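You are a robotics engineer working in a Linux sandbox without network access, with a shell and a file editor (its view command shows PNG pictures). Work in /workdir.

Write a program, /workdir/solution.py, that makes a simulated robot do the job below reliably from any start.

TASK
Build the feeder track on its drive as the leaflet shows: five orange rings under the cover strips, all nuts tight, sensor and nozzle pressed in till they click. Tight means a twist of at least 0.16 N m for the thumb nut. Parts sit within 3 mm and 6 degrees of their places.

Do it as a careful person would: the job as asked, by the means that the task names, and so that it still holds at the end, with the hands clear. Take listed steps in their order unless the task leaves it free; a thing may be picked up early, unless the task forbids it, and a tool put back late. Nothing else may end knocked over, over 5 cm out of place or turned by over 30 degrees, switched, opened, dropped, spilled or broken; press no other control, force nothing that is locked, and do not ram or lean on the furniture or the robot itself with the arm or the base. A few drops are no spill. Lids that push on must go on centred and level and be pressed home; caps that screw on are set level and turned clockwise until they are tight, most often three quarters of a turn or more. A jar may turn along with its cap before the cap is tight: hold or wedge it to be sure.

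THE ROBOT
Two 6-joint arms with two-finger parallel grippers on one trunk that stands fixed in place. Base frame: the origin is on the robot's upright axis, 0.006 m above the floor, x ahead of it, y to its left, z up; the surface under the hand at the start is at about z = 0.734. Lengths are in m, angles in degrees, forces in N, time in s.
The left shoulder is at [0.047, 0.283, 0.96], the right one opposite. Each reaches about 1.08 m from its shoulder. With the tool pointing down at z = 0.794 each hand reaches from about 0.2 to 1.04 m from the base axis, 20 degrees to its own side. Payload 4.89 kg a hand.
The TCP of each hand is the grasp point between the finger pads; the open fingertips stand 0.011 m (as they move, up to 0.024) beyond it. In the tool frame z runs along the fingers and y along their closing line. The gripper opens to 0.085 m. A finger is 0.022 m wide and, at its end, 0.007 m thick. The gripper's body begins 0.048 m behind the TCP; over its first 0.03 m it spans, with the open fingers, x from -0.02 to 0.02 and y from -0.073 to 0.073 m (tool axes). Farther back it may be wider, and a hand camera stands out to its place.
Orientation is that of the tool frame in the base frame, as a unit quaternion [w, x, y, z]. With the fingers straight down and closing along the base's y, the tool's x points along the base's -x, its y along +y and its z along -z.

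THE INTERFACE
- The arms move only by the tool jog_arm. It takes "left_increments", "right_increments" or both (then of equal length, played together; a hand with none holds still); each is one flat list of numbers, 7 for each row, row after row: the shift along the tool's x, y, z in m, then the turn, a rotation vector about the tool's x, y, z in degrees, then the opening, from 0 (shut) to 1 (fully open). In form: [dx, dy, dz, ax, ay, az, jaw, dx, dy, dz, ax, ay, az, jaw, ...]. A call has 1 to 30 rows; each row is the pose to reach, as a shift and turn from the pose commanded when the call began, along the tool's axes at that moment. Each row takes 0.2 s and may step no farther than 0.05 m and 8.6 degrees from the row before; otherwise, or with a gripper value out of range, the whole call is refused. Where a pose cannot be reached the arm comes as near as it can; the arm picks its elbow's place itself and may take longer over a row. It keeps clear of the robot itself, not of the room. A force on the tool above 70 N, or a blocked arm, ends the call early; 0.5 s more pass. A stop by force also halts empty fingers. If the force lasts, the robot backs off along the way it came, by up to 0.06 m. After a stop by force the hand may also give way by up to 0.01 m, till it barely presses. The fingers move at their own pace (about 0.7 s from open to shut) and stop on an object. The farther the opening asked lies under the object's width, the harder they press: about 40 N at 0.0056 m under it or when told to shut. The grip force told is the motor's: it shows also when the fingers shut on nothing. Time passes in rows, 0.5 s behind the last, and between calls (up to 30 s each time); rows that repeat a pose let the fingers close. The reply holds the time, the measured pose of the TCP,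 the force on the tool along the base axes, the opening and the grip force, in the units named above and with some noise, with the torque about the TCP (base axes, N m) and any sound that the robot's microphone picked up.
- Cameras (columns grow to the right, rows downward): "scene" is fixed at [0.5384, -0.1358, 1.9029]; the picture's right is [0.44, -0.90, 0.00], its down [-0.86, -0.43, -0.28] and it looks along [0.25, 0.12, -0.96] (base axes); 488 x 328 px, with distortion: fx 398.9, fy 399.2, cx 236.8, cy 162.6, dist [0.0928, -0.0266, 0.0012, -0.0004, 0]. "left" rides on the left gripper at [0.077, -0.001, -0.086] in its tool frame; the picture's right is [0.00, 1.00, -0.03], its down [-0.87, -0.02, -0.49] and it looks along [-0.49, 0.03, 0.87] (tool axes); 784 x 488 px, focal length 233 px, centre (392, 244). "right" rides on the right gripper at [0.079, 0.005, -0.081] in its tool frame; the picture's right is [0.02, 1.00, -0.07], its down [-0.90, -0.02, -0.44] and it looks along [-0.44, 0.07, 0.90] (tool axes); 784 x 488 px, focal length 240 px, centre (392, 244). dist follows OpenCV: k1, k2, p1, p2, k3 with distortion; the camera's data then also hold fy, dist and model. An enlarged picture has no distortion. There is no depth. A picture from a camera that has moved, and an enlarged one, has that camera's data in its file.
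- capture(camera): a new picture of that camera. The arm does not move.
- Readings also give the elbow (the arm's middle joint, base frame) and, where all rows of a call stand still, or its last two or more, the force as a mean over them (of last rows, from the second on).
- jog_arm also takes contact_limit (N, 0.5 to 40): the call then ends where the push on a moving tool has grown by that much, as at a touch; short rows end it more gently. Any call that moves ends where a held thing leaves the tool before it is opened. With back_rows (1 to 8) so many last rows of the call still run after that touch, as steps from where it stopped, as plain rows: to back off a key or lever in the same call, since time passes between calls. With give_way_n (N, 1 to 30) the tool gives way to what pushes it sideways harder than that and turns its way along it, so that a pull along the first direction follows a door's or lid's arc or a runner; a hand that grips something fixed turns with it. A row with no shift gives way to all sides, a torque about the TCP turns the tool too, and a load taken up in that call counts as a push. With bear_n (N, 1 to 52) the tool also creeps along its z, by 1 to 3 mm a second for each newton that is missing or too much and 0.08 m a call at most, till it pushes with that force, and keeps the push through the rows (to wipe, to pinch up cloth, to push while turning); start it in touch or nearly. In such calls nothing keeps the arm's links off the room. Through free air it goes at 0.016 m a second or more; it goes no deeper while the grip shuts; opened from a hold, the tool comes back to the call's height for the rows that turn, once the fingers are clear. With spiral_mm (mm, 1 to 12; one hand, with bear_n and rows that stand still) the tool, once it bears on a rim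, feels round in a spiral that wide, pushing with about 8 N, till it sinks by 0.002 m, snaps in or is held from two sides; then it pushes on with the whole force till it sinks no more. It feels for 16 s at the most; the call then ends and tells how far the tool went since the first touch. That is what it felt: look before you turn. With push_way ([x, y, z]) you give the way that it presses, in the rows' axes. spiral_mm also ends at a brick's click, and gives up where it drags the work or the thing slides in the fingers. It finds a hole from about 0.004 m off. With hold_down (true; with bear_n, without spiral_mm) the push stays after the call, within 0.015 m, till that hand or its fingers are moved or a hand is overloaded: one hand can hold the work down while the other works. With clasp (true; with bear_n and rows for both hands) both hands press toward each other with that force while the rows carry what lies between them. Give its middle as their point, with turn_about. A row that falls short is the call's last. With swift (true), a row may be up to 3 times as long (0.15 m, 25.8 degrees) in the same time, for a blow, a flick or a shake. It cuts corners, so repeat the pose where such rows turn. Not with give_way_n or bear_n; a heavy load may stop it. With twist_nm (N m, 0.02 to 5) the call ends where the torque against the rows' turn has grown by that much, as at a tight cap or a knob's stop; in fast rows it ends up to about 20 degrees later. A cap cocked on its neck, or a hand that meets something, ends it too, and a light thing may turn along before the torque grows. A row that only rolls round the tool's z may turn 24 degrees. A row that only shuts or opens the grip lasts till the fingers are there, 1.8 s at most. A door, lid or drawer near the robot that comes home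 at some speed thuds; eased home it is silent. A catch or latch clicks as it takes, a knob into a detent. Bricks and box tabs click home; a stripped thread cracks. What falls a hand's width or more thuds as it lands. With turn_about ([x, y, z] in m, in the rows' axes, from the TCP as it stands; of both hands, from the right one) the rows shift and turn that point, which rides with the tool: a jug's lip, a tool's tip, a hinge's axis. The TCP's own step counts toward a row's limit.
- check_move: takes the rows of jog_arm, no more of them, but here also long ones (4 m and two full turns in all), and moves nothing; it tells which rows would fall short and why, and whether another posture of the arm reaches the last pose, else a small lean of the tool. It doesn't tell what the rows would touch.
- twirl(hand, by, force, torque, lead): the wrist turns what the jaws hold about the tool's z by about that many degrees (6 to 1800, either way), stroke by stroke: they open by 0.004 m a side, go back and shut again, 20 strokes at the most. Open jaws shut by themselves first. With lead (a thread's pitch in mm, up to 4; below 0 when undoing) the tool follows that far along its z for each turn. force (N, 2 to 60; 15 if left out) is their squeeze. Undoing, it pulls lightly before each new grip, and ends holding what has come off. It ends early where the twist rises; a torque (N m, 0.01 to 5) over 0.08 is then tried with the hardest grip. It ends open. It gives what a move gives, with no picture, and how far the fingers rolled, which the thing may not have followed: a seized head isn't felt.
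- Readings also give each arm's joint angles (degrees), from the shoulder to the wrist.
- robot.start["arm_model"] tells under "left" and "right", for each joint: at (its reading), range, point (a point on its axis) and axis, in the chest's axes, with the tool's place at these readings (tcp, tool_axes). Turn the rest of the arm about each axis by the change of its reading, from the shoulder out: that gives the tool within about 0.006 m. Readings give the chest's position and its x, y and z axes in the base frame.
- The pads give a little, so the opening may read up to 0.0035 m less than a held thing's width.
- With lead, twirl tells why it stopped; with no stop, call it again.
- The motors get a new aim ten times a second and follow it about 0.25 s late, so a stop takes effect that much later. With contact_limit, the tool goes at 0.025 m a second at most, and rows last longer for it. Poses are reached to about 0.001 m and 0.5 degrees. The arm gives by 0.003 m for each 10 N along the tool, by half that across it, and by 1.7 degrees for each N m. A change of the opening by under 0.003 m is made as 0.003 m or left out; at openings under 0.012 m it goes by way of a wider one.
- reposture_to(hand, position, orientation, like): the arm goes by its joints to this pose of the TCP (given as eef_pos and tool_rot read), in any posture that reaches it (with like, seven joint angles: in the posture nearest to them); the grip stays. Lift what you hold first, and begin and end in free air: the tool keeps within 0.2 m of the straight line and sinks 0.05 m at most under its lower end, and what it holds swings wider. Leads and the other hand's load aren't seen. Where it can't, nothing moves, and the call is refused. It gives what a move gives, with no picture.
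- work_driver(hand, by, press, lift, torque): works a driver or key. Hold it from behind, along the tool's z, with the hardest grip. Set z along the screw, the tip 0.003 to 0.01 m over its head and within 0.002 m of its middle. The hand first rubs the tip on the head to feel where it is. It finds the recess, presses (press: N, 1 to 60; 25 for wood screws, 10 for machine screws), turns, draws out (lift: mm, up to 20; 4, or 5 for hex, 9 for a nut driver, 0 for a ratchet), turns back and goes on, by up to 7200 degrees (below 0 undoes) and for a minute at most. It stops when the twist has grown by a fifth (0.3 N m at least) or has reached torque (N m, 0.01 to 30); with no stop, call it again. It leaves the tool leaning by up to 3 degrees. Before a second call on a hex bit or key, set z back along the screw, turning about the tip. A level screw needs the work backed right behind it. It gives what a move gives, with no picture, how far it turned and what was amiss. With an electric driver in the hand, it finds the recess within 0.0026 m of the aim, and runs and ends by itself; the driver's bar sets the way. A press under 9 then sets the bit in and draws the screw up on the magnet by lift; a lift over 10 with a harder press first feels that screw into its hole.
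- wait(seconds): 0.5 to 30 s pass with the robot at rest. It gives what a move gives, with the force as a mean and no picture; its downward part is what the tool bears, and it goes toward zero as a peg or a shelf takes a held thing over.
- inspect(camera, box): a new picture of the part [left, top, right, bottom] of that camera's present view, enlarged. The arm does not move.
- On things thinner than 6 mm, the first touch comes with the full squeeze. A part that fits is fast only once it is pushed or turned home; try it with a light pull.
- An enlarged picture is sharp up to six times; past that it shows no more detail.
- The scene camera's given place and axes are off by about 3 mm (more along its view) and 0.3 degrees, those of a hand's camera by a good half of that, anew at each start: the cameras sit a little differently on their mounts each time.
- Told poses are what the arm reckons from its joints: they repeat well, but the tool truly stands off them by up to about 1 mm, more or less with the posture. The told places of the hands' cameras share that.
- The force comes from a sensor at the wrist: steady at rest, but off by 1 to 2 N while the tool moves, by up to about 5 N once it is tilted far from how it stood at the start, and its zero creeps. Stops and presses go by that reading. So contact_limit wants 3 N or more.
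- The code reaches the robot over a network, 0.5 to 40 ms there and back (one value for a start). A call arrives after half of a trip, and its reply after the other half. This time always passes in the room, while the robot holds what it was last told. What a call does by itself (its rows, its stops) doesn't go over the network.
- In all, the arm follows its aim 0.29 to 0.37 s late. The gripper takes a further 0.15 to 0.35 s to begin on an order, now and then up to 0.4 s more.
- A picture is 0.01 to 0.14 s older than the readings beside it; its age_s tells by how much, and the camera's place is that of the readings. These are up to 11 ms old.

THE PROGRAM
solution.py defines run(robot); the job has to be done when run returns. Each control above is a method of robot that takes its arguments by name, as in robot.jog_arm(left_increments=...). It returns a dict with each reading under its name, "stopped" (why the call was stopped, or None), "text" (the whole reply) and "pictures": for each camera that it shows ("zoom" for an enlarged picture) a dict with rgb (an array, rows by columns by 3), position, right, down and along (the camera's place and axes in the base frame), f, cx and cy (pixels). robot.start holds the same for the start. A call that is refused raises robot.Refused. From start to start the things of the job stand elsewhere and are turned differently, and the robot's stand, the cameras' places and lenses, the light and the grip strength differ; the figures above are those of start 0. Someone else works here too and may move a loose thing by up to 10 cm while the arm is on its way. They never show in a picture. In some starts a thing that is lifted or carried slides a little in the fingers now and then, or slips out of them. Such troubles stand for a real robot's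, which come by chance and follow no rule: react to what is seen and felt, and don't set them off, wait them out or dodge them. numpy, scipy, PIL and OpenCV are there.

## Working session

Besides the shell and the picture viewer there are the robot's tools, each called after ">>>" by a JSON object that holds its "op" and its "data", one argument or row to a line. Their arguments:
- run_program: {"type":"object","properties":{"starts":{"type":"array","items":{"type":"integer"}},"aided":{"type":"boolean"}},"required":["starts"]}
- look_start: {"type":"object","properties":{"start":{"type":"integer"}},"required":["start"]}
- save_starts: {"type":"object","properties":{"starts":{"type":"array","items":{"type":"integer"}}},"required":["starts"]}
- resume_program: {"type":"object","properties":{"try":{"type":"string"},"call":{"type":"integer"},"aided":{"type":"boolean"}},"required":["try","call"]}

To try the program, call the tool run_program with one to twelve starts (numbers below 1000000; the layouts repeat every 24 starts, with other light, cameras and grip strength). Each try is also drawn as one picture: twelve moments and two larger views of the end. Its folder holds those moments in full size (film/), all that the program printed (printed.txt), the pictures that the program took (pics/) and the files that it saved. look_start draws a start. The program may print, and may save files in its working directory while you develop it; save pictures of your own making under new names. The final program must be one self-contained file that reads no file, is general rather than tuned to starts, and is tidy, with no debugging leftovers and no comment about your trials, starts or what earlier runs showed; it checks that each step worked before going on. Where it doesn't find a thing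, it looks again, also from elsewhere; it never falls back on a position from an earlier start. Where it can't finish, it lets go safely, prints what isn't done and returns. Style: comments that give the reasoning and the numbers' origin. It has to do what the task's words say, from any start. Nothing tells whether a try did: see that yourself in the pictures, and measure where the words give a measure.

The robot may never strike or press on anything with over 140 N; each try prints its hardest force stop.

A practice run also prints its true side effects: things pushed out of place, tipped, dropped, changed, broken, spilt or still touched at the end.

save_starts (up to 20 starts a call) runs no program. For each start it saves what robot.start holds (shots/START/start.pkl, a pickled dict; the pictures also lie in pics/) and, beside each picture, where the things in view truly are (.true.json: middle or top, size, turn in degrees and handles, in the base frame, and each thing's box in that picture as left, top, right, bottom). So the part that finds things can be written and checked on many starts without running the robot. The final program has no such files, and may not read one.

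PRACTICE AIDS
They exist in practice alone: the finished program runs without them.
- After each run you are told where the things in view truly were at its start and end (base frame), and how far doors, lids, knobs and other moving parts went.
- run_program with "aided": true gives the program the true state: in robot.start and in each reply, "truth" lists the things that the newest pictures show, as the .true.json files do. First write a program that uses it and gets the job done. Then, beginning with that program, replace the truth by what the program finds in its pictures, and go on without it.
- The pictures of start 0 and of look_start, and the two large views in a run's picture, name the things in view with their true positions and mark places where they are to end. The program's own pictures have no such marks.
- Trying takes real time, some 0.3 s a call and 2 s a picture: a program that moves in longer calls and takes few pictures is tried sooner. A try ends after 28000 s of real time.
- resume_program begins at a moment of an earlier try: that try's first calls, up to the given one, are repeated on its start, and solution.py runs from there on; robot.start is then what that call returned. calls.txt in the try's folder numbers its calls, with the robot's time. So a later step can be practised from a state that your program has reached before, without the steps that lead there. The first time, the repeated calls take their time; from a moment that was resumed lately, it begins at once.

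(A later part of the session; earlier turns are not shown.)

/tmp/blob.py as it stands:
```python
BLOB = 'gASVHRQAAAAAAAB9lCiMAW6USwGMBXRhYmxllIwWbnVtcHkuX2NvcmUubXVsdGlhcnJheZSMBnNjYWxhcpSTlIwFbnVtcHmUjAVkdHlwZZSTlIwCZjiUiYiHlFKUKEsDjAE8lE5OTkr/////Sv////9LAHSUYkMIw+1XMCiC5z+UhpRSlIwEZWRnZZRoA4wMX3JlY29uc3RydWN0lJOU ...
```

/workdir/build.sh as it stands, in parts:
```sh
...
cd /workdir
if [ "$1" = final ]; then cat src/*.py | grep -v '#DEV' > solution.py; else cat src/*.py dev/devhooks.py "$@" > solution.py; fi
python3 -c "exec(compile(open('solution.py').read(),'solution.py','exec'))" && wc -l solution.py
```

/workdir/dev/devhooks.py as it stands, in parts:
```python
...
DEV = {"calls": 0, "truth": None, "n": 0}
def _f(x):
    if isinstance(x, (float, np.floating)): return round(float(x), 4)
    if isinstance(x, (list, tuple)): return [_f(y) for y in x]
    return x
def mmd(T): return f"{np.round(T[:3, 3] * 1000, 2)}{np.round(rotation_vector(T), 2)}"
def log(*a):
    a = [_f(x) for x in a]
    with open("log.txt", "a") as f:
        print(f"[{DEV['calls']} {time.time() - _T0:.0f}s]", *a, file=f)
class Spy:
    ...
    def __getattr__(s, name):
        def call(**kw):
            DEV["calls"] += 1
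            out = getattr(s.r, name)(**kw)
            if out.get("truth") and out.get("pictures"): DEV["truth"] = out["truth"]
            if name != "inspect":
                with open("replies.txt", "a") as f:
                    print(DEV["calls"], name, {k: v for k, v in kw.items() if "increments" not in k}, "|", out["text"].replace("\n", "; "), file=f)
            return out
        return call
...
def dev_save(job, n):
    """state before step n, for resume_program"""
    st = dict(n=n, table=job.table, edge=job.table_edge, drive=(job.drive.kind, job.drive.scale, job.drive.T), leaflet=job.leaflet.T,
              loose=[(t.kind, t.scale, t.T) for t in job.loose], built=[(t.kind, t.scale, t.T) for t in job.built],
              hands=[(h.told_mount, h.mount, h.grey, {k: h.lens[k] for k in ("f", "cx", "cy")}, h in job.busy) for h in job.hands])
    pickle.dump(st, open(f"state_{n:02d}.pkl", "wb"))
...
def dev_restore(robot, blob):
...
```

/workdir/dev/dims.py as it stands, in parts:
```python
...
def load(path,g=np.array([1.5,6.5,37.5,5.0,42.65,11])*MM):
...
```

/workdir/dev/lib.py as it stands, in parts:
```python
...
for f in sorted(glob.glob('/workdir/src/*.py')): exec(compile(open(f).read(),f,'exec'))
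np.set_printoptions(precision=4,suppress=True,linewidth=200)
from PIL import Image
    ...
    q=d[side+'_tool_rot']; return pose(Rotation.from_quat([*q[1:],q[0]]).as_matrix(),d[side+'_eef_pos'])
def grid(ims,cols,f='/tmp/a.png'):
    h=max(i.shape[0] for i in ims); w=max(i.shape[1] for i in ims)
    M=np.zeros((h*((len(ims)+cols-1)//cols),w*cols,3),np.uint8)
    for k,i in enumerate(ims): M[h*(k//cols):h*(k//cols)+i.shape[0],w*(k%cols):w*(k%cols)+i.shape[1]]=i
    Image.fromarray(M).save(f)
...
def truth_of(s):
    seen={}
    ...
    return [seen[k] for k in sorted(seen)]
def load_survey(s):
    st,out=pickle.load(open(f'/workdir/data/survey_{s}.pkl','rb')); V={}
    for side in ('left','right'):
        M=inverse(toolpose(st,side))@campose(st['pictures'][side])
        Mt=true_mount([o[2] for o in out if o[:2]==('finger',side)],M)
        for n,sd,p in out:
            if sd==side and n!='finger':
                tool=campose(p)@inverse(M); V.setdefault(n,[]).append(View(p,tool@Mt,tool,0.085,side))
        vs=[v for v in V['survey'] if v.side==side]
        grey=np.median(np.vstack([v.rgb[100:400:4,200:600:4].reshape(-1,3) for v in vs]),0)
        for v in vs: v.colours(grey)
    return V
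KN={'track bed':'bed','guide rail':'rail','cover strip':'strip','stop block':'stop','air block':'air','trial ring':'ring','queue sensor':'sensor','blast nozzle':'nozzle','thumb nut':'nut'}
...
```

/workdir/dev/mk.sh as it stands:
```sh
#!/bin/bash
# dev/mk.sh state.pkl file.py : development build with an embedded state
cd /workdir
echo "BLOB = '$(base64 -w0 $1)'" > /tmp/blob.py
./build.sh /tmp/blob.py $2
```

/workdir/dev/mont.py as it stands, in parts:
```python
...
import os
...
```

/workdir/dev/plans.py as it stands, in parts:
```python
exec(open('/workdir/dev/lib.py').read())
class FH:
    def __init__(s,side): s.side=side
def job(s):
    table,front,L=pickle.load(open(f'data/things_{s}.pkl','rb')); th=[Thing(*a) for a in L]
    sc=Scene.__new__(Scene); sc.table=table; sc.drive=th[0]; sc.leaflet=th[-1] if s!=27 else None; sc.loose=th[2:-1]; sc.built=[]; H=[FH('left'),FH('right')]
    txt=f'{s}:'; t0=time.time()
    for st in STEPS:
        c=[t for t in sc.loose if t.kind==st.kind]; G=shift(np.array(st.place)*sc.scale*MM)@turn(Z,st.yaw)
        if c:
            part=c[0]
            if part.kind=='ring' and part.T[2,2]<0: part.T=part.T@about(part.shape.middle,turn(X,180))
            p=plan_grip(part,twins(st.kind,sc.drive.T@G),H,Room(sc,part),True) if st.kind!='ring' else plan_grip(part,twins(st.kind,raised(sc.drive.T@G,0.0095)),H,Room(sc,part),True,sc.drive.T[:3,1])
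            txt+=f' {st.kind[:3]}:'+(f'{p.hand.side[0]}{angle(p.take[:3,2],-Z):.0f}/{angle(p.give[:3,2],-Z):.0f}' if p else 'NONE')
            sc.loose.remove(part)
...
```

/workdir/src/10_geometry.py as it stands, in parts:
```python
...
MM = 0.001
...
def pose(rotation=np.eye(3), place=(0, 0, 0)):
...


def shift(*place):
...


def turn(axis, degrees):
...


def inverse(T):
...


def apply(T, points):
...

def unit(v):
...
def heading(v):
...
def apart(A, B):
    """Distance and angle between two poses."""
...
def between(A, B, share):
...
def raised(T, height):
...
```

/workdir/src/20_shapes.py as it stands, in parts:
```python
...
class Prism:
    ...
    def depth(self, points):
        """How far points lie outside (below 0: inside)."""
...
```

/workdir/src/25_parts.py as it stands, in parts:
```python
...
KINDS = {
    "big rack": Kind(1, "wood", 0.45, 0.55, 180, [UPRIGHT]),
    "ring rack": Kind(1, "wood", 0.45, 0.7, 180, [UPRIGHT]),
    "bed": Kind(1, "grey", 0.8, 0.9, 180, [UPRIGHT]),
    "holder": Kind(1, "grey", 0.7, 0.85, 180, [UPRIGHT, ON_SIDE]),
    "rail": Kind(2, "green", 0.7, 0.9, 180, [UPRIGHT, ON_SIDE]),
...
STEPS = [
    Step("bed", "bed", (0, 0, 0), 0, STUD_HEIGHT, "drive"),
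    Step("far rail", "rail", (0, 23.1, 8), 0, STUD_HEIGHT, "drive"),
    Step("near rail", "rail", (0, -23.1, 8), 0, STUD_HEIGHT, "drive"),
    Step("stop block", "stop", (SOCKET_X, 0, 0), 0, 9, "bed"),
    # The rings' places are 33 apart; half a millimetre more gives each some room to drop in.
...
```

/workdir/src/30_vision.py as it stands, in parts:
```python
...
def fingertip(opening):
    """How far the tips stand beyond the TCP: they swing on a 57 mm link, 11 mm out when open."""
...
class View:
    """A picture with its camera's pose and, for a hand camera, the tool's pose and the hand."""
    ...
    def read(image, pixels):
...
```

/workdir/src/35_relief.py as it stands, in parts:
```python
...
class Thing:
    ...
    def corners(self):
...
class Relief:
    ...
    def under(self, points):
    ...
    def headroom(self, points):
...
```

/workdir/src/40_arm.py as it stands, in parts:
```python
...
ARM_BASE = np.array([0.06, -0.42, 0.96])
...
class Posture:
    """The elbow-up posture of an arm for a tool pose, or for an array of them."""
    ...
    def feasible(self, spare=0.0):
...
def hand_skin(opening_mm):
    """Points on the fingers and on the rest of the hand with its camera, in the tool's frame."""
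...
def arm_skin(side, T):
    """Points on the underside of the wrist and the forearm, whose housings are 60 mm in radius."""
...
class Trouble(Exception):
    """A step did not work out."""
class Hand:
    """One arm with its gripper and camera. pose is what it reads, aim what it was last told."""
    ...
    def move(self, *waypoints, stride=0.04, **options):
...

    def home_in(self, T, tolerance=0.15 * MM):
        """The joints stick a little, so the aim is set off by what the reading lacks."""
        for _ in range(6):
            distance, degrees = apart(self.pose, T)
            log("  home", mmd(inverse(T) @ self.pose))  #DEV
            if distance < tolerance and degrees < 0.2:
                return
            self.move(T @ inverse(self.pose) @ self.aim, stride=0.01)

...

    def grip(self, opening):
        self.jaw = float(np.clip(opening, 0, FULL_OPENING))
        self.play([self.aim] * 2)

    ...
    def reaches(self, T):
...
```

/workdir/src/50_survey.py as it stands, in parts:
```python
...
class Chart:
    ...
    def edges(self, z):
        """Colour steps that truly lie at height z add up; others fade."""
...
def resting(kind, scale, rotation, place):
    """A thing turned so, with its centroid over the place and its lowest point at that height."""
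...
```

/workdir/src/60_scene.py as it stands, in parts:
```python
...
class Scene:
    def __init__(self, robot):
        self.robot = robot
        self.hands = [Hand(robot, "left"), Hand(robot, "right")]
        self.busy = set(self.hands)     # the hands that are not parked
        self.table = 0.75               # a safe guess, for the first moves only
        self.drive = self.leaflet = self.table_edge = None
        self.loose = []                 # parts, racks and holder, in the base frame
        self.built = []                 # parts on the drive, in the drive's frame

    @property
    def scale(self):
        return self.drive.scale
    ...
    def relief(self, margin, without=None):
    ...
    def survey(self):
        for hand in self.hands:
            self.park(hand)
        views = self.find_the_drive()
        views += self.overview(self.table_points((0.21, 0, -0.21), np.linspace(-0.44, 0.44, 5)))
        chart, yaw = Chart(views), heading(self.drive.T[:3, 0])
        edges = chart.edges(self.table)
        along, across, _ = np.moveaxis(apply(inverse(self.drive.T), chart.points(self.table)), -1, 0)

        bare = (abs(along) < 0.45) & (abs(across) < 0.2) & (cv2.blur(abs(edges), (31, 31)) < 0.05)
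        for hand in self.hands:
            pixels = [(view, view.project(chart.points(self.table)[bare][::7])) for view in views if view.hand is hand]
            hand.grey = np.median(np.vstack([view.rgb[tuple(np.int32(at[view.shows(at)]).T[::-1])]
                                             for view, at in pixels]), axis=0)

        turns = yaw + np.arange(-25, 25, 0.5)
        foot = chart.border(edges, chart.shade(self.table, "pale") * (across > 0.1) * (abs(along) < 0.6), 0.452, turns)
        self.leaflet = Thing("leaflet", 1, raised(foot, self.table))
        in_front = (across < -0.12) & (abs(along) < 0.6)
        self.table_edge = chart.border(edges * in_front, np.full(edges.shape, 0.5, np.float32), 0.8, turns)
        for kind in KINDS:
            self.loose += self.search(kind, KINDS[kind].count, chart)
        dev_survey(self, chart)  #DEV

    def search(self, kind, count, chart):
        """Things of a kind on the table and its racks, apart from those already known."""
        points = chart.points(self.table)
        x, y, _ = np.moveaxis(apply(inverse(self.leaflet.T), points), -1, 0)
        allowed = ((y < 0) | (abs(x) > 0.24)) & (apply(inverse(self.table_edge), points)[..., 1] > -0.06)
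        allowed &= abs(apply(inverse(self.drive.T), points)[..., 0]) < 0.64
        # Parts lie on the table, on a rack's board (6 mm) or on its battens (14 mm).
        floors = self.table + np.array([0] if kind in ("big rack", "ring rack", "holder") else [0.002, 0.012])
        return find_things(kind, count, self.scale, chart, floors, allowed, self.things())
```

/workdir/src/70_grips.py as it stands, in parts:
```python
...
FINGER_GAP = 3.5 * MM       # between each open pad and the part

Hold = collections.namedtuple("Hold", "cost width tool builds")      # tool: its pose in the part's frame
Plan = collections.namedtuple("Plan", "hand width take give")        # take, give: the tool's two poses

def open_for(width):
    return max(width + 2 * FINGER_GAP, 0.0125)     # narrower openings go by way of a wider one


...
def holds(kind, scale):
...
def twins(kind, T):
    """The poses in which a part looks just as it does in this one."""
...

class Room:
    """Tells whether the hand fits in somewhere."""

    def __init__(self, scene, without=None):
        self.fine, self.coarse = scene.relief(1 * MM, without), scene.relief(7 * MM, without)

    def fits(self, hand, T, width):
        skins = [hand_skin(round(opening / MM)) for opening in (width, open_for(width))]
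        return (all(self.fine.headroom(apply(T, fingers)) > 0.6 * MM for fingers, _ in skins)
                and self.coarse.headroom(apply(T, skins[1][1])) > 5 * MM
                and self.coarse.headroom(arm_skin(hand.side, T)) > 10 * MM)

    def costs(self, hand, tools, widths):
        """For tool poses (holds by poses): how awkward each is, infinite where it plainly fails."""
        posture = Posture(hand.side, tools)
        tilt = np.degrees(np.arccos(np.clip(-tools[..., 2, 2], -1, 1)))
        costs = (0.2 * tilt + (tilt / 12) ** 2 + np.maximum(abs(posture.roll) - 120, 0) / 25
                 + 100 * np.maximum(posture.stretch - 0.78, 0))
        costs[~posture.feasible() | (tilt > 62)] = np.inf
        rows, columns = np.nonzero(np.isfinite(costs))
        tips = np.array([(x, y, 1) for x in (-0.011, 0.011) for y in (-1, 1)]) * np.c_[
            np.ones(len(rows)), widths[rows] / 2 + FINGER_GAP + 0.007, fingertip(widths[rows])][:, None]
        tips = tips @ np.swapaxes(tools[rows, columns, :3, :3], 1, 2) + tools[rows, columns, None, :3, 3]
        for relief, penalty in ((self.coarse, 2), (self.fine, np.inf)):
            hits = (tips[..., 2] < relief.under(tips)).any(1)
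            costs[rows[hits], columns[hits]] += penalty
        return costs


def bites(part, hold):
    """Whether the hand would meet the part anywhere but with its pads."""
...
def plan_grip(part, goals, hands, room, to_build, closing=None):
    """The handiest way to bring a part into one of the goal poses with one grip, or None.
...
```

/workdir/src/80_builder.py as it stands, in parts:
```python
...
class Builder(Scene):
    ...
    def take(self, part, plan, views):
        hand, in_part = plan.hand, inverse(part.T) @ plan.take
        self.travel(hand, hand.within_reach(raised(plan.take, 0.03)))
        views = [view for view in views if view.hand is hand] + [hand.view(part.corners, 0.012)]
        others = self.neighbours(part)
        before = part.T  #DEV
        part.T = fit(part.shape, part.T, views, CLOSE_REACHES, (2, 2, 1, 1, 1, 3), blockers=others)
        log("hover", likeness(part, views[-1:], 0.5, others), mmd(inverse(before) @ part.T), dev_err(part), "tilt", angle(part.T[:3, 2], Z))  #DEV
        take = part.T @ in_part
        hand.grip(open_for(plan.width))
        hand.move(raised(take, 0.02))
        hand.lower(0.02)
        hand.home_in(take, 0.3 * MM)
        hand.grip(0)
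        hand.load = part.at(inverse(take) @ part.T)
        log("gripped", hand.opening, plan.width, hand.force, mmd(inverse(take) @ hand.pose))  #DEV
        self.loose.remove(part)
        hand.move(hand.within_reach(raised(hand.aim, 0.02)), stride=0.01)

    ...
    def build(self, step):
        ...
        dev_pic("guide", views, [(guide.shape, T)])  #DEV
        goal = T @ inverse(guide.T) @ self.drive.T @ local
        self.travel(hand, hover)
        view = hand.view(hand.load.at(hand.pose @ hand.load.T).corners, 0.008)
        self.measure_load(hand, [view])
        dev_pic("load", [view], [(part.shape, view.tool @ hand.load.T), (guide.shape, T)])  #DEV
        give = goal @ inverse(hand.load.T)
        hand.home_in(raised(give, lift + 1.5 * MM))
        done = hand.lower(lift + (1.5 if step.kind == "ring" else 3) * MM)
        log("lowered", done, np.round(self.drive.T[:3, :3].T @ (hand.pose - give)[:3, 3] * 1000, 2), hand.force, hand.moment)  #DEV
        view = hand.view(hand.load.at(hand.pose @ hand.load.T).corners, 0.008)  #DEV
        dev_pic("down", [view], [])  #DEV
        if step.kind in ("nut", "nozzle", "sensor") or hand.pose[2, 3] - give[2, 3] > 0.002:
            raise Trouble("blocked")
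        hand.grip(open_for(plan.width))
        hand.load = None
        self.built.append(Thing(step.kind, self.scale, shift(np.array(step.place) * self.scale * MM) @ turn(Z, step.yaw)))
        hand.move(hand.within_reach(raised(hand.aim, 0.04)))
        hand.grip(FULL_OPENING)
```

```bash
cd /workdir && python3 - <<'E'
import re
s=open('src/40_arm.py').read()
old=s[s.index("    def home_in"):s.index("    def grip(")]
new='''    def home_in(self, T):
        """Reaches a pose as nearly as the arm can: it makes no step of less than a millimetre."""
        for _ in range(4):
            distance, degrees = apart(self.pose, self.aim)
            self.aim = between(self.aim, self.pose, 1 if distance > MM or degrees > 0.6 else 0.5)
            self.move(T)
            distance, degrees = apart(self.pose, T)
            if distance < 0.6 * MM and degrees < 0.4:
                break
        log("  home", _, mmd(inverse(T) @ self.pose))  #DEV

    def lower(self, depth, limit=4):
        """Goes straight down until it meets something; tells whether it went all the way."""
        return self.move(raised(self.aim, -depth), stride=0.003, contact_limit=limit)

    def set_down(self, height, push=4):
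        """Lowers the tool until it is borne, giving way to what guides it; tells how far above the height."""
        free = self.force
        for _ in range(8):
            self.lower(max(self.pose[2, 3] - height, 0) + 2 * MM, 6)
            felt = self.force - free
            log("  down", (self.pose[2, 3] - height) / MM, felt, (self.pose - self.aim)[:3, 3] / MM, bool(self.reply["stopped"]))  #DEV
            if np.hypot(*felt[:2]) > 2:
                self.move(shift(*felt[:2] * 0.25 * MM, 0) @ self.aim)
            elif felt[2] > push or self.pose[2, 3] < height - 5 * MM:
                break
        return self.pose[2, 3] - height

'''
s=s.replace(old,new); open('src/40_arm.py','w').write(s)
s=open('src/80_builder.py').read()
s=s.replace("hand.move(raised(take, 0.02))","hand.home_in(raised(take, 0.02))").replace("hand.home_in(take, 0.3 * MM)","hand.home_in(take)")
s=s.replace('''done = hand.lower(lift + (1.5 if step.kind == "ring" else 3) * MM)''','''done = hand.set_down(give[2, 3])''')
s=s.replace('''        if step.kind in ("nut", "nozzle", "sensor") or hand.pose[2, 3] - give[2, 3] > 0.002:
            raise Trouble("blocked")''','''        if step.kind in ("nut", "nozzle", "sensor"):
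            dev_finish(self, hand, step, give)
        elif hand.pose[2, 3] - give[2, 3] > 0.002:
            raise Trouble("blocked")''')
open('src/80_builder.py','w').write(s)
s=open('dev/devhooks.py').read()
s=s.replace('''out["text"].replace("\\n", "; ")''','''"; ".join(l for l in out["text"].split("\\n") if not any(w in l[:22] for w in ("chest", "elbow", "joint angles", ("right_" if "left_increments" in kw or kw.get("hand") == "left" else "left_"))))''')
open('dev/devhooks.py','w').write(s)
s=open('dev/lib.py').read()
s=s.replace("def grid(","def mosaic(").replace("np.set_printoptions(precision=4,suppress=True,linewidth=200)","exec(open('/workdir/dev/devhooks.py').read())\nLOG=[]\ndef log(*a): LOG.append(' '.join(str(_f(x)) for x in a))")
a=s.index("def load_survey"); b=s.index("KN=")
s=s[:a]+'''class FH:
    def __init__(s,side,grey=None): s.side=side; s.grey=grey; s.opening=0.085
def load_views(run):
    H={}
    return [View(p,c,t,H.setdefault(side,FH(side,g))) for p,c,t,side,g in pickle.load(open(f'/workdir/runs/{run}/views.pkl','rb'))]
def load_state(path):
    st=pickle.load(open(path,'rb')); job=Builder.__new__(Builder); job.hands=[]
    for side,(told,mount,grey,lens,busy) in zip(('left','right'),st['hands']):
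        h=Hand.__new__(Hand); h.side=side; h.told_mount,h.mount,h.grey,h.load=told,mount,grey,None; h.jaw=h.opening=0.085; job.hands.append(h)
    job.table, job.table_edge, job.drive, job.leaflet = st["table"], st["edge"], Thing(*st["drive"]), Thing("leaflet", 1, st["leaflet"])
    job.loose, job.built = [Thing(*a) for a in st["loose"]], [Thing(*a) for a in st["built"]]
    return job
'''+s[b:]
open('dev/lib.py','w').write(s)
E
cat > dev/t_res.py <<'E'

def dev_finish(job, hand, step, give):
    raise Trouble("stop here")
def run(robot):
    job, n = dev_restore(Spy(robot), BLOB)
    for n, step in list(enumerate(STEPS))[n:]:
        dev_save(job, n)
        job.build(step)
E
dev/mk.sh runs/010_start1/state_01.pkl dev/t_res.py
cat > /tmp/p.py <<'E'
exec(open('/workdir/dev/lib.py').read())
job=load_state('runs/010_start1/state_01.pkl')
for st in STEPS[:-2]: job.built.append(Thing(st.kind,job.scale,shift(np.array(st.place)*job.scale*MM)@turn(Z,st.yaw)))
for st in STEPS[-2:]:
    part=[t for t in job.loose if t.kind==st.kind][0]
    print(st.kind,part.middle,part.T[:3,2],part.corners[:,2].min()-job.table)
    H=holds(part.kind,part.scale); print(len(H),sum(h.builds for h in H),sum(h.builds and not bites(part,h) for h in H[::7])*7)
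    G=job.drive.T@shift(np.array(st.place)*job.scale*MM)
    p=plan_grip(part,twins(st.kind,G),job.hands,Room(job,part),True); print(p and (p.hand.side,p.take[:3,2],p.give[:3,2]))
E
python3 /tmp/p.py
```

```text
1592 solution.py
nozzle [ 0.6693 -0.2113  0.7411] [ 0.9964  0.0734 -0.0433] -0.001875767435760456
4380 1572 1239
('right', array([-0.791 , -0.0583, -0.609 ]), array([ 0.3516,  0.5381, -0.7661]))
sensor [ 0.945  -0.0616  0.7424] [-0.7363 -0.6703 -0.0926] -0.0006537960870180992
6570 2358 2212
None
```

>>> {"op": "resume_program", "data": {
  "try": "010_start1",
  "call": 95,
  "aided": true
}}

```text
start 1: the program crashed; ended at 396 s after 100 calls; force stops 0; side effects: tk ring is still touched; picture: runs/014_start1/film.png
truly, at the start (base frame, m): track bed middle [0.888, 0.224, 0.753], turned -106.0 degrees; guide rail middle [0.815, 0.231, 0.754], turned -103.0 degrees; cover strip middle [0.68, 0.066, 0.743], turned -163.0 degrees; guide rail middle [0.744, 0.223, 0.754], turned -77.0 degrees; cover strip middle [0.6, 0.273, 0.745], turned -120.0 degrees; stop block middle [0.709, -0.266, 0.749], turned 140.0 degrees; air block middle [0.821, -0.383, 0.749], turned 35.0 degrees; trial ring middle [0.785, -0.245, 0.752], turned 88.0 degrees; trial ring middle [0.784, -0.293, 0.752], turned 71.0 degrees; trial ring middle [0.777, -0.344, 0.752], turned -92.0 degrees; trial ring middle [0.771, -0.39, 0.752], turned 78.0 degrees; trial ring middle [0.766, -0.436, 0.752], turned -78.0 degrees; queue sensor middle [0.946, -0.061, 0.742], turned -48.0 degrees; blast nozzle middle [0.67, -0.211, 0.742], turned 96.0 degrees; thumb nut middle [0.916, -0.153, 0.742], turned -147.0 degrees; thumb nut middle [0.966, -0.335, 0.742],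 turned 32.0 degrees
truly, at the end (base frame, m): track bed middle [0.807, -0.037, 0.814], turned 87.0 degrees; guide rail middle [0.829, -0.038, 0.822], turned 87.0 degrees; cover strip middle [0.68, 0.066, 0.743], turned -163.0 degrees; guide rail middle [0.785, -0.036, 0.822], turned 87.0 degrees; cover strip middle [0.6, 0.273, 0.745], turned -120.0 degrees; stop block middle [0.802, -0.128, 0.824], turned -93.0 degrees; air block middle [0.821, -0.383, 0.749], turned 35.0 degrees; trial ring middle [0.804, -0.103, 0.838], turned 86.0 degrees; trial ring middle [0.784, -0.293, 0.752], turned 71.0 degrees; trial ring middle [0.777, -0.344, 0.752], turned -92.0 degrees; trial ring middle [0.771, -0.39, 0.752], turned 78.0 degrees; trial ring middle [0.766, -0.436, 0.752], turned -78.0 degrees; queue sensor middle [0.946, -0.061, 0.742], turned -48.0 degrees; blast nozzle middle [0.67, -0.211, 0.742], turned 96.0 degrees; thumb nut middle [0.916, -0.153, 0.742], turned -147.0 degrees; thumb nut middle [0.697, -0.421, 0.742], turned -127.0 degrees
Traceback (most recent call last):
  File "solution.py", line 1592, in run
    job.build(step)
    ~~~~~~~~~^^^^^^
  File "solution.py", line 1493, in build
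    self.travel(hand, hover)
    ~~~~~~~~~~~^^^^^^^^^^^^^
  File "solution.py", line 1145, in travel
    self.fly(hand, goal, stride)
    ~~~~~~~~^^^^^^^^^^^^^^^^^^^^
  File "solution.py", line 1163, in fly
    raise Trouble(f"the {hand.side} arm stopped on its way: {hand.reply['stopped']}")
<run_path>.Trouble: the right arm stopped on its way: None
```

```bash
cd /workdir && cat runs/014_start1/log.txt | cut -c1-150
```

```text
[0 110s] === step 1 far rail resume at call 0
[4 115s] examine rail 0.8965 [ 0.63  0.6  -0.22][-0.94 -0.3  -0.02] err [ 0.2  0.4 -0.3] tilt 0
[4 115s] plan left 0.3092 0.0019 86.8412
[6 118s] hover 0.7259 [-0.06 -0.07 -0.02][-0.28 -0.01 -0.  ] err [ 0.2  0.3 -0.3] tilt 0 tilt 0.5808
[11 122s]   home 3 [-0.21  0.35 -0.22][0.09 0.16 0.05]
[13 124s]   home 0 [ 0.22 -0.47 -0.13][0.09 0.16 0.05]
[14 125s] gripped 0.0124 0.0124 [0.6 0.9 1.3] [ 0.22 -0.47 -0.23][0.09 0.16 0.05]
[19 135s] guide 0.5559 [-0.06  0.34  0.01][-0.   -0.   -0.13]
[21 137s] load 0.8437 [-0.09  0.14 -0.06] [ 0.0832 -0.2197 -0.0287] err [-0.2 -0.1  0.6] tilt 1
[23 139s]   home 1 [-0.22 -0.4   0.32][0.01 0.02 0.17]
[24 142s]   down 0.0506 [-0.3  0.2  3.9] [ 0.2147 -0.0081  1.7324] False
[25 144s]   down 0.0506 [-0.5  0.7  8.1] [ 0.1147 -0.1081  3.783 ] False
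[25 144s] lowered 0.0001 [0.1  0.12 0.05] [-0.8  1.7  8.4] [-0.1   0.07  0.02]
[29 147s] === step 2 near rail resume at call 29
[33 152s] examine rail 0.8853 [1.36 0.38 1.07][-0.22 -0.22 -0.01] err [-0.2  0.4 -0.1] tilt 0
[33 152s] plan left 0.9008 0.0019 86.8412
[35 155s] hover 0.7097 [-0.03 -0.05 -0.02][-0.21  0.    0.01] err [-0.2  0.4 -0.1] tilt 0 tilt 1.1122
[38 158s]   home 1 [0.15 0.25 0.48][-0.11 -0.   -0.03]
[40 159s]   home 0 [ 0.32 -0.01  0.08][-0.11 -0.   -0.03]
[41 161s] gripped 0.0124 0.0124 [1.2 1.1 0.9] [ 0.32 -0.01  0.08][-0.09 -0.16 -0.03]
[46 170s] guide 0.5633 [-0.23  0.31 -0.3 ][ 0.  -0.  -0.1]
[48 172s] load 0.8322 [-0.12  0.1   0.02] [0.0758 0.139  0.0371] err [-0.1 -0.2  0.1] tilt 1
[49 173s]   home 0 [ 0.27 -0.03 -0.21][-0.01  0.06  0.18]
[50 177s]   down 0.5806 [-0.4  0.4  4.8] [-0.1869 -0.0673  2.7924] False
[50 177s] lowered 0.0006 [ 0.08 -0.18  0.58] [-0.4  1.5  5.4] [0.1  0.04 0.06]
[54 181s] === step 3 stop block resume at call 54
[59 189s] examine stop 0.9436 [-0.4  -1.26 -0.29][-0.4   0.27 -0.06] err [-0.1  0.4 -0.2] tilt 0
[59 189s] plan right 0.454 0.0019 86.8412
[61 191s] hover 0.86 [-0.06  0.04  0.1 ][-0.17  0.2   0.18] err [-0.1  0.4 -0.1] tilt 0 tilt 0.7108
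[63 193s]   home 0 [-0.25 -0.24 -0.39][ 0.21 -0.06 -0.04]
[65 195s]   home 0 [-0.11 -0.23  0.01][ 0.21 -0.06 -0.04]
[66 196s] gripped 0.0307 0.0307 [ 0.2 -0.1  0. ] [-0.17 -0.3   0.01][-0.04  0.27 -0.04]
[71 207s] guide 0.7393 [-0.28  0.13  0.18][ 0.   -0.    0.02]
[73 209s] load 0.8351 [-0.06 -0.02  0.06] [ 0.1457  0.1755 -0.1863] err [-0.6  1.1 -0.3] tilt 0
[77 215s]   home 3 [0.31 0.55 0.27][-0.11 -0.22  0.24]
[78 220s]   down -0.4641 [0.3 0.2 2.8] [-0.3665 -0.0779  1.2642] False
[79 223s]   down -0.5641 [-0.4  0.2  6.5] [-0.3665 -0.0779  3.1642] False
[79 223s] lowered -0.0006 [ 0.1  -0.36 -0.56] [-0.2  0.   6.2] [-0.07  0.17  0.  ]
[83 228s] === step 4 ring 1 resume at call 83
[87 232s] examine ring 0.8894 [ 0.31  0.16 -0.57][-1.86  0.61 -0.45] err [-0.6 -0.3  0.6] tilt 0
[87 232s] plan right 0.4419 0.0019 86.8412
[89 235s] hover 0.8456 [-0.09  0.03  0.06][-0.03 -0.01  0.  ] err [-0.7 -0.3  0.7] tilt 0 tilt 0.4753
[91 237s]   home 0 [ 0.37 -0.04  0.4 ][ 0.13 -0.07 -0.01]
[93 238s]   home 0 [ 0.47 -0.24 -0.1 ][-0.36  0.1  -0.01]
[94 240s] gripped 0.0304 0.0309 [ 0.3 -0.3  0.2] [-0.43 -0.03 -0.01][-0.36  0.1  -0.01]
[99 246s] guide 0.1667 [-0.   -0.17 -0.  ][-0.    0.   -0.02]
```

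```bash
cd /workdir && tail -n 14 runs/014_start1/replies.txt | cut -c1-600; cd runs/014_start1; python3 ../../dev/mont.py /tmp/a.png 1 0.8 d0071_guide.jpg d0099_guide.jpg
```

```text
82 jog_arm {} | time: 366.3; right_eef_pos: [0.8019, -0.1278, 0.8886]; right_tool_rot: [0.001, -0.685, 0.729, 0.003]; right_contact_force: [0.2, 0.2, -0.8]; right_moment: [0.0, 0.02, -0.02]; right_grip_width: 0.0376; right_finger_force: 0.0; right joints allow a turn about the tool's z of: [250.0, -100.0]
83 jog_arm {} | time: 368.1; right_eef_pos: [0.8019, -0.1279, 0.8887]; right_tool_rot: [0.001, -0.685, 0.729, 0.003]; right_contact_force: [0.1, 0.2, -0.7]; right_mean force: [0.14, 0.23, -0.79]; right_moment: [0.0, 0.01, -0.02]; right_grip_width: 0.0852; right_finger_force: 0.0; right joints allow a turn about the tool's z of: [250.0, -100.0]
84 jog_arm {} | time: 372.8; right_eef_pos: [0.8067, -0.2237, 0.8068]; right_tool_rot: [-0.002, 0.287, 0.958, 0.002]; right_contact_force: [-0.1, 0.1, -0.2]; right_moment: [0.01, -0.04, -0.02]; right_grip_width: 0.0852; right_finger_force: 0.0; right joints allow a turn about the tool's z of: [130.0, -210.0]
86 jog_arm {} | time: 375.0; right_eef_pos: [0.8294, -0.3257, 0.8066]; right_tool_rot: [-0.001, 0.031, 1.0, -0.001]; right_contact_force: [0.2, 0.6, 0.0]; right_moment: [-0.05, 0.03, -0.01]; right_grip_width: 0.0852; right_finger_force: 0.0; right joints allow a turn about the tool's z of: [170.0, -170.0]
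88 jog_arm {} | time: 378.9; right_eef_pos: [0.7839, -0.2442, 0.8046]; right_tool_rot: [-0.002, -0.704, 0.71, -0.003]; right_contact_force: [0.1, -0.5, -0.4]; right_moment: [0.09, -0.01, -0.02]; right_grip_width: 0.0852; right_finger_force: 0.1; right joints allow a turn about the tool's z of: [260.0, -90.0]
90 jog_arm {} | time: 380.6; right_eef_pos: [0.784, -0.2443, 0.8046]; right_tool_rot: [-0.002, -0.704, 0.71, -0.003]; right_contact_force: [-0.1, -0.4, -0.4]; right_mean force: [0.06, -0.52, -0.55]; right_moment: [0.07, -0.03, -0.03]; right_grip_width: 0.0379; right_finger_force: 0.1; right joints allow a turn about the tool's z of: [260.0, -90.0]
91 jog_arm {} | time: 382.1; right_eef_pos: [0.7844, -0.2455, 0.7947]; right_tool_rot: [-0.002, -0.704, 0.71, -0.003]; right_contact_force: [0.0, 0.3, 0.3]; right_moment: [-0.04, 0.0, 0.0]; right_grip_width: 0.0379; right_finger_force: 0.0; right joints allow a turn about the tool's z of: [260.0, -90.0]
92 jog_arm {'contact_limit': 4} | time: 384.7; right_eef_pos: [0.7845, -0.2457, 0.7752]; right_tool_rot: [-0.002, -0.704, 0.71, -0.003]; right_contact_force: [0.3, -0.2, -0.1]; right_moment: [0.04, 0.04, -0.01]; right_grip_width: 0.0379; right_finger_force: 0.0; right joints allow a turn about the tool's z of: [260.0, -90.0]
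93 jog_arm {} | time: 386.2; right_eef_pos: [0.7846, -0.2456, 0.7752]; right_tool_rot: [-0.006, -0.704, 0.71, -0.001]; right_contact_force: [0.1, 0.0, 0.0]; right_moment: [0.0, 0.02, -0.02]; right_grip_width: 0.0379; right_finger_force: 0.1; right joints allow a turn about the tool's z of: [260.0, -90.0]
94 jog_arm {} | time: 387.6; right_eef_pos: [0.7844, -0.2447, 0.7751]; right_tool_rot: [-0.006, -0.704, 0.71, -0.001]; right_contact_force: [0.3, -0.3, 0.2]; right_mean force: [0.32, -0.24, 0.04]; right_moment: [0.05, 0.03, -0.01]; right_grip_width: 0.0304; right_finger_force: 39.9; right joints allow a turn about the tool's z of: [260.0, -90.0]
95 jog_arm {} | time: 389.5; right_eef_pos: [0.7843, -0.2455, 0.7951]; right_tool_rot: [-0.006, -0.704, 0.71, -0.001]; right_contact_force: [0.2, 0.3, -1.0]; right_moment: [-0.03, 0.01, -0.03]; right_grip_width: 0.0304; right_finger_force: 40.0; right joints allow a turn about the tool's z of: [260.0, -90.0]
96 jog_arm {} | time: 392.0; right_eef_pos: [0.8386, -0.1037, 0.8715]; right_tool_rot: [-0.003, -0.688, 0.726, 0.004]; right_contact_force: [-0.1, -0.3, 0.0]; right_moment: [0.06, -0.01, -0.01]; right_grip_width: 0.0304; right_finger_force: 39.6; right joints allow a turn about the tool's z of: [250.0, -100.0]
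98 jog_arm {} | time: 393.9; right_eef_pos: [0.7684, -0.0999, 0.8714]; right_tool_rot: [-0.002, -0.688, 0.726, 0.004]; right_contact_force: [0.2, 0.2, 0.0]; right_moment: [-0.02, 0.02, -0.01]; right_grip_width: 0.0304; right_finger_force: 40.2; right joints allow a turn about the tool's z of: [240.0, -100.0]
100 jog_arm {} | time: 395.8; right_eef_pos: [0.804, -0.1011, 0.8601]; right_tool_rot: [-0.002, -0.688, 0.726, 0.003]; right_contact_force: [-1.7, 1.7, 8.5]; right_moment: [-0.13, 0.06, -0.05]; right_grip_width: 0.03; right_finger_force: 39.5; right joints allow a turn about the tool's z of: [240.0, -100.0]
```

View /tmp/a.png

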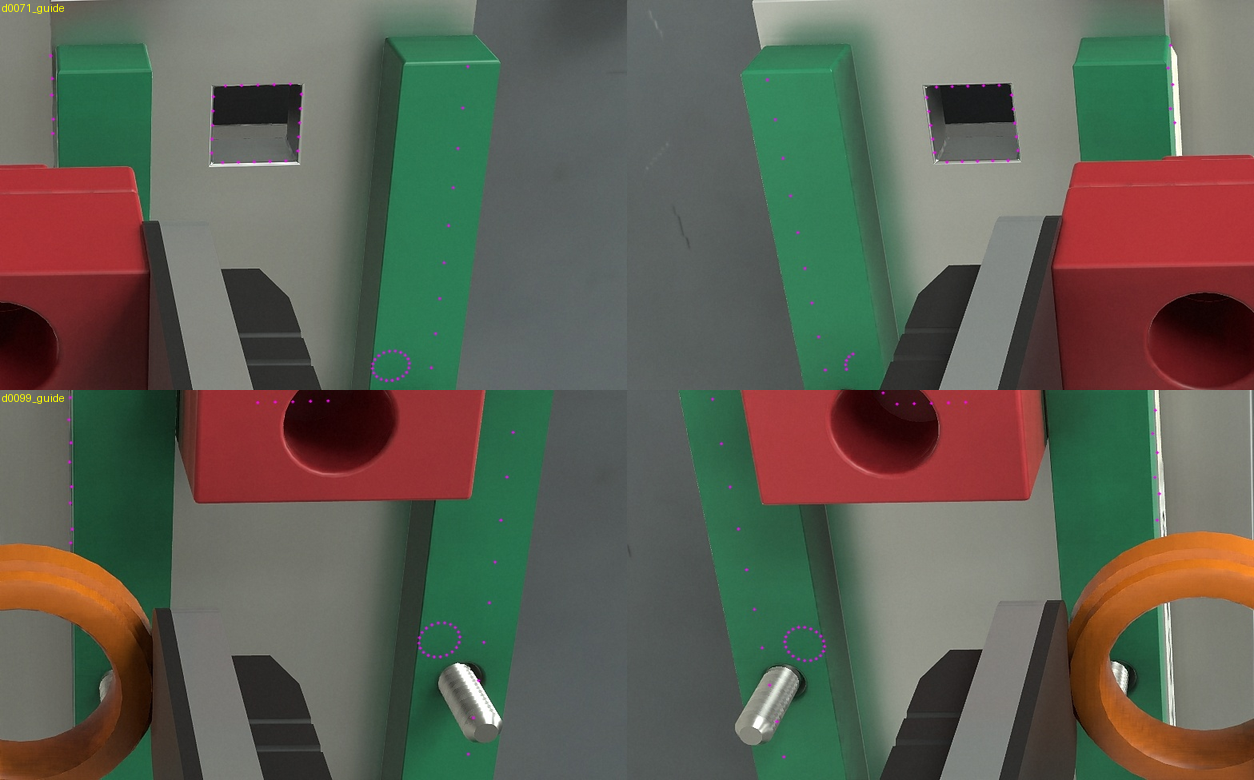

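```bash
cd /workdir && cat > /tmp/p.py <<'E'
exec(open('/workdir/dev/lib.py').read())
for s in range(12):
    out=[]
    for t in truth_of(s):
        if t['name'] not in KN: continue
        c=np.array(t['centre']); short=min(np.hypot(c[0]-.06,abs(c[1])-.42)-0.918,9)
        if short>0 or (t['tilt']>3 and KN[t['name']] not in('sensor','nozzle')): out.append(f"{KN[t['name']]}({c[0]:.2f},{c[1]:.2f}) y{t['yaw']:.0f}"+(f" short{short*1000:.0f}" if short>0 else '')+(f" t{t['tilt']}" if t['tilt']>3 else ''))
    print(s,'; '.join(out))
E
python3 /tmp/p.py; ls shots; python3 dev/mont.py /tmp/a.png 2 0.95 runs/009_start3/map.png runs/009_start8/map.png
```

```text
0 air(0.93,-0.05) y100 short22
1 strip(0.60,0.27) y-120 t8; sensor(0.95,-0.06) y-48 short38 t94
2 air(1.01,-0.34) y-143 short40; strip(0.62,0.36) y124 t7; nut(0.98,-0.09) y-158 short59
3 rail(0.92,0.08) y-96 short8; nut(1.01,-0.24) y-54 short48; bed(0.99,0.07) y-96 short77
4 air(0.93,-0.11) y124 short8; strip(0.74,0.29) y166 t8; bed(1.01,0.33) y93 short34
5 strip(0.66,0.28) y-33 t7; sensor(0.99,-0.06) y57 short77 t94; nut(0.98,-0.27) y-94 short11
6 air(1.03,-0.31) y-164 short56; nozzle(0.97,0.10) y82 short43 t93; strip(0.65,0.27) y41 t4; strip(0.65,0.48) y-38 t8
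7 strip(0.75,0.36) y112 t7; sensor(0.96,-0.05) y60 short57 t94
8 air(0.90,-0.03) y76 short9; strip(0.71,0.39) y18 t133; stop(0.96,-0.17) y35 short20
9 nut(0.96,0.00) y158 short75; nut(0.97,-0.11) y38 short41
10 air(1.02,0.17) y-88 short75
11 nozzle(1.01,-0.40) y90 short37 t93; bed(1.01,0.23) y100 short51
0
1
10
11
2
24
25
26
27
28
29
3
30
31
32
33
34
35
4
48
49
5
50
51
52
53
54
55
6
7
8
9
```

View /tmp/a.png

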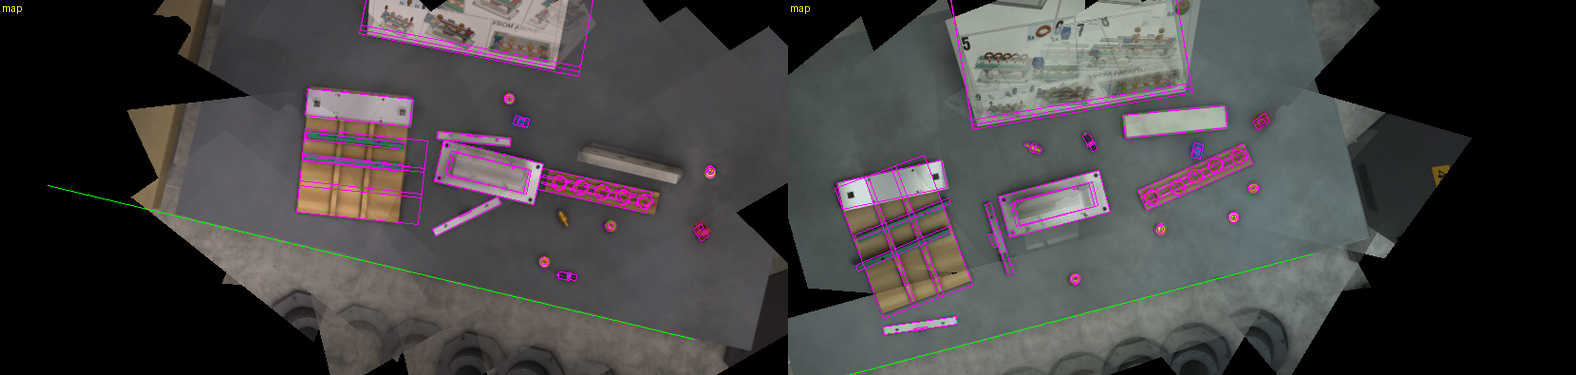

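```bash
cd /workdir && python3 - <<'E'
s=open('src/70_grips.py').read()
a=s.index("Hold = collections"); b=s.index("def open_for")
s=s[:a]+'''# Let go at one of these tilts, a part falls upright: its centroid is then inside its lowest edge.
TOPPLES = {"ring": (60, 70), "strip": (-60, 60, 67), "rail": (-45, 45)}

Hold = collections.namedtuple("Hold", "cost width tool builds")      # tool: its pose in the part's frame
Plan = collections.namedtuple("Plan", "cost hand width take goal")   # poses of the tool and of the part


'''+s[b:]
a=s.index("class Room:")
s=s[:a]+'''def backed(T, distance):
    """A tool pose drawn back as steeply as the gap between its fingers allows."""
    return shift(distance * unit(Z - T[2, 1] * T[:3, 1])) @ T


def bites(part, hold):
    """Whether the hand would meet the part anywhere but with its pads."""
    opening = round(hold.width / MM) + (6 if part.shape.is_long else 1)
    points = apply(hold.tool, np.vstack(hand_skin(opening)))
    return any(solid.depth(points).min() < 0 for solid in part.shape.solids)


class Room:
    """Tells whether the hand fits in somewhere."""

    def __init__(self, scene, without=None):
        self.fine, self.coarse = scene.relief(1 * MM, without), scene.relief(7 * MM, without)
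        self.failures = scene.failures

    def fits(self, hand, T, width):
        skins = [hand_skin(round(opening / MM)) for opening in (width, open_for(width))]
        return (hand.reaches(T)
                and all(self.fine.headroom(apply(T, fingers)) > 0.6 * MM for fingers, _ in skins)
                and self.coarse.headroom(apply(T, skins[1][1])) > 5 * MM
                and self.coarse.headroom(arm_skin(hand.side, T)) > 10 * MM)

    def costs(self, hand, tools, widths):
        """For tool poses (holds by poses): how awkward each is, infinite where it plainly fails."""
        posture = Posture(hand.side, tools)
        tilt = np.degrees(np.arccos(np.clip(-tools[..., 2, 2], -1, 1)))
        costs = (0.2 * tilt + (tilt / 12) ** 2 + np.maximum(abs(posture.roll) - 120, 0) / 25
                 + 100 * np.maximum(posture.stretch - 0.78, 0))
        costs[~posture.feasible() | (tilt > 70)] = np.inf
        at = np.nonzero(np.isfinite(costs))
        tools, widths = tools[at], widths[at[0]]

        def heights(relief, points):
            points = points @ np.swapaxes(tools[:, :3, :3], 1, 2) + tools[:, None, :3, 3]
            return (points[..., 2] - relief.under(points)).min(1, initial=1)

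        corners = np.array([(x, y, 1) for x in (-1, 1) for y in (-1, 1)])
        tips = corners * np.c_[0 * widths + 0.011, widths / 2 + FINGER_GAP + 0.007, fingertip(widths)][:, None]
        camera = corners * [0.034, 0.028, -0.068] + [0.082, 0, 0]
        costs[at] += np.where((heights(self.fine, tips) < 0.6 * MM) | (heights(self.coarse, camera) < 5 * MM),
                              np.inf, 2 * (heights(self.coarse, tips) < 0))
        for T in self.failures:
            is_near = np.linalg.norm(tools[:, :3, 3] - T[:3, 3], axis=1) < 0.02
            costs[at] += 4 * (is_near & ((tools[:, :3, :3] * T[:3, :3]).sum((1, 2)) > 2.9))
        return costs


class Planner:
    """Finds the grip for a part: straight to its seat, or to a stopover for a better grip."""

    STOPOVER = 25       # what setting a part down and taking it again costs

    def __init__(self, scene, part):
        self.scene, self.part, self.room = scene, part, Room(scene, part)
        self.holds = holds(part.kind, part.scale)
        self.own, self.widths, self.tools, self.builds = map(np.array, zip(*self.holds))
        start = part.T
        if not KINDS[part.kind].period and abs(start[2, 2]) < 0.95:     # round and lying: make its x level
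            start = start @ turn(Z, heading(start[2, :2]) + 90)
        self.starts = twins(part.kind, start)
        self.taking = self.costs(self.starts)

    def costs(self, poses):
        """Hands by holds by the part's poses."""
        return np.array([np.hstack([self.room.costs(hand, (T @ self.tools)[:, None], self.widths)
                                    for T in poses]) for hand in self.scene.hands])

    def best(self, starts, taking, goals, giving):
        """The cheapest pair of ends that stands the close check; ends that fail it are struck out."""
        totals = self.own + taking.min(2) + giving.min(2)
        while np.isfinite(totals.min()):
            h, n = at = np.unravel_index(totals.argmin(), totals.shape)
            hand, hold = self.scene.hands[h], self.holds[n]
            start, goal = taking[at].argmin(), giving[at].argmin()
            if not self.room.fits(hand, starts[start] @ hold.tool, hold.width):
                taking[h, n, start] = np.inf
            elif not self.room.fits(hand, goals[goal] @ hold.tool, hold.width):
                giving[h, n, goal] = np.inf
            elif bites(self.part, hold):
                giving[at] = np.inf
            else:
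                return Plan(totals[at], hand, hold.width, starts[start] @ hold.tool,
                            goals[goal] @ inverse(starts[start]) @ self.part.T)
            totals[at] = hold.cost + taking[at].min() + giving[at].min()
        return None

    def plan(self, seat):
        """A plan, or None, and whether it leads to the seat."""
        seats = twins(self.part.kind, seat)
        seating = np.where(self.builds[:, None], 1.3 * self.costs(seats), np.inf)
        if self.part.kind == "ring":    # the fingers have to stand over the rails
            seating[:, :, [abs(T[:3, 0] @ seat[:3, 1]) < 0.99 for T in seats]] = np.inf
        direct = self.best(self.starts, self.taking, seats, seating)
        if direct and direct.cost < self.STOPOVER + 10:
            return direct, True

        # From the seat backward: what it costs to go on from each stopover, by up to two more.
        stops, topples = self.scene.stopovers(self.part)
        if not stops:
            return direct, True
        stopping, onward = self.costs(stops), np.where(topples, 10, np.inf)
        for _ in range(3):
            ending = np.minimum(seating.min(2), (stopping + onward).min(2) + self.STOPOVER)
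            onward = np.where(topples, 10, (stopping + (self.own + ending)[..., None]).min((0, 1)))
        detour = self.best(self.starts, self.taking, stops, stopping + onward + self.STOPOVER)
        return (detour, False) if detour and (not direct or detour.cost < direct.cost) else (direct, True)
'''
open('src/70_grips.py','w').write(s)

s=open('src/60_scene.py').read()
s=s.replace('''        self.built = []                 # parts on the drive, in the drive's frame
''','''        self.built = []                 # parts on the drive, in the drive's frame
        self.bare = None                # points of the table on which no picture shows anything
        self.failures = []              # tool poses at which something went wrong
''')
s=s.replace('''        for kind in KINDS:
            self.loose += self.search''','''        points = chart.points(self.table)
        on_table = (abs(along) < 0.5) & (abs(across) < 0.33) & (apply(inverse(self.table_edge), points)[..., 1] > 0.02)
        self.cluttered = chart, ~on_table | (cv2.blur(abs(chart.edges(self.table + 0.01)), (9, 9)) > 0.06)
        for kind in KINDS:
            self.loose += self.search''')
s+='''
    def stopovers(self, part):
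        """Poses on bare table in which a part may be let go, and whether it topples from each."""
        chart, cluttered = self.cluttered
        points = chart.points(self.table)
        taken = cluttered | (self.relief(0.01, without=part).under(points) > self.table + MM)
        free = ndimage.distance_transform_edt(~taken) * chart.cell
        turns = [(lie, False) for lie in KINDS[part.kind].lies] + [((X, tilt), True) for tilt in TOPPLES.get(part.kind, ())]
        lying = [(resting(part.kind, part.scale, turn(Z, yaw) @ turn(*lie), (0, 0, height * MM)), topples)
                 for lie, topples in turns for yaw in range(0, 360, 15) for height in ((1, 5, 9) if topples else (0,))]
        # Roomy spots near the part and well within an arm's reach come first.
        merit = (np.minimum(free, part.shape.size[0] / 2 + 0.03) - 0.05 * np.linalg.norm(points - part.middle, axis=-1)
                 - 0.3 * np.maximum(np.linalg.norm(abs(points[..., :2]) - abs(ARM_BASE[:2]), axis=-1) - 0.82, 0))
        found = []
        for _ in range(5):
            spot = points[np.unravel_index(merit.argmax(), merit.shape)]
            merit[np.linalg.norm(points - spot, axis=-1) < 0.12] = -1
            for thing, topples in lying:
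                cells = (apply(thing.T, thing.shape.skin)[:, :2] + spot[:2] - chart.low) / chart.cell
                if ndimage.map_coordinates(free, cells.T[::-1], order=0).min() > 0.012:
                    found.append((shift(spot) @ thing.T, topples))
        return [T for T, _ in found], [topples for _, topples in found]
'''
s=s.replace("self.bare = None                # points of the table on which no picture shows anything","self.cluttered = None           # a chart, and where on it the table is not bare")
open('src/60_scene.py','w').write(s)
E
python3 - <<'E'
import pickle,glob
st,out=pickle.load(open('/workdir/data/survey_3.pkl','rb')); print([(o[0],o[1]) for o in out]); print(glob.glob('/workdir/runs/*/views.pkl'))
E
cat dev/t_survey.py
```

```text
[('finger', 'left'), ('finger', 'left'), ('survey', 'left'), ('survey', 'left'), ('survey', 'left'), ('survey', 'left'), ('wide', 'left'), ('survey', 'left'), ('survey', 'left'), ('finger', 'right'), ('finger', 'right'), ('survey', 'right'), ('survey', 'right'), ('survey', 'right'), ('survey', 'right'), ('wide', 'right'), ('survey', 'right'), ('survey', 'right')]
['/workdir/runs/010_start1/views.pkl']

def run(robot):
    s = Scene(Spy(robot)); s.survey()
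    pickle.dump((s.table, s.table_edge, [(t.kind, t.scale, t.T) for t in [s.drive, s.leaflet] + s.loose], [(h.told_mount, h.mount, h.grey) for h in s.hands]), open("scene.pkl", "wb"))
    log("done")
```

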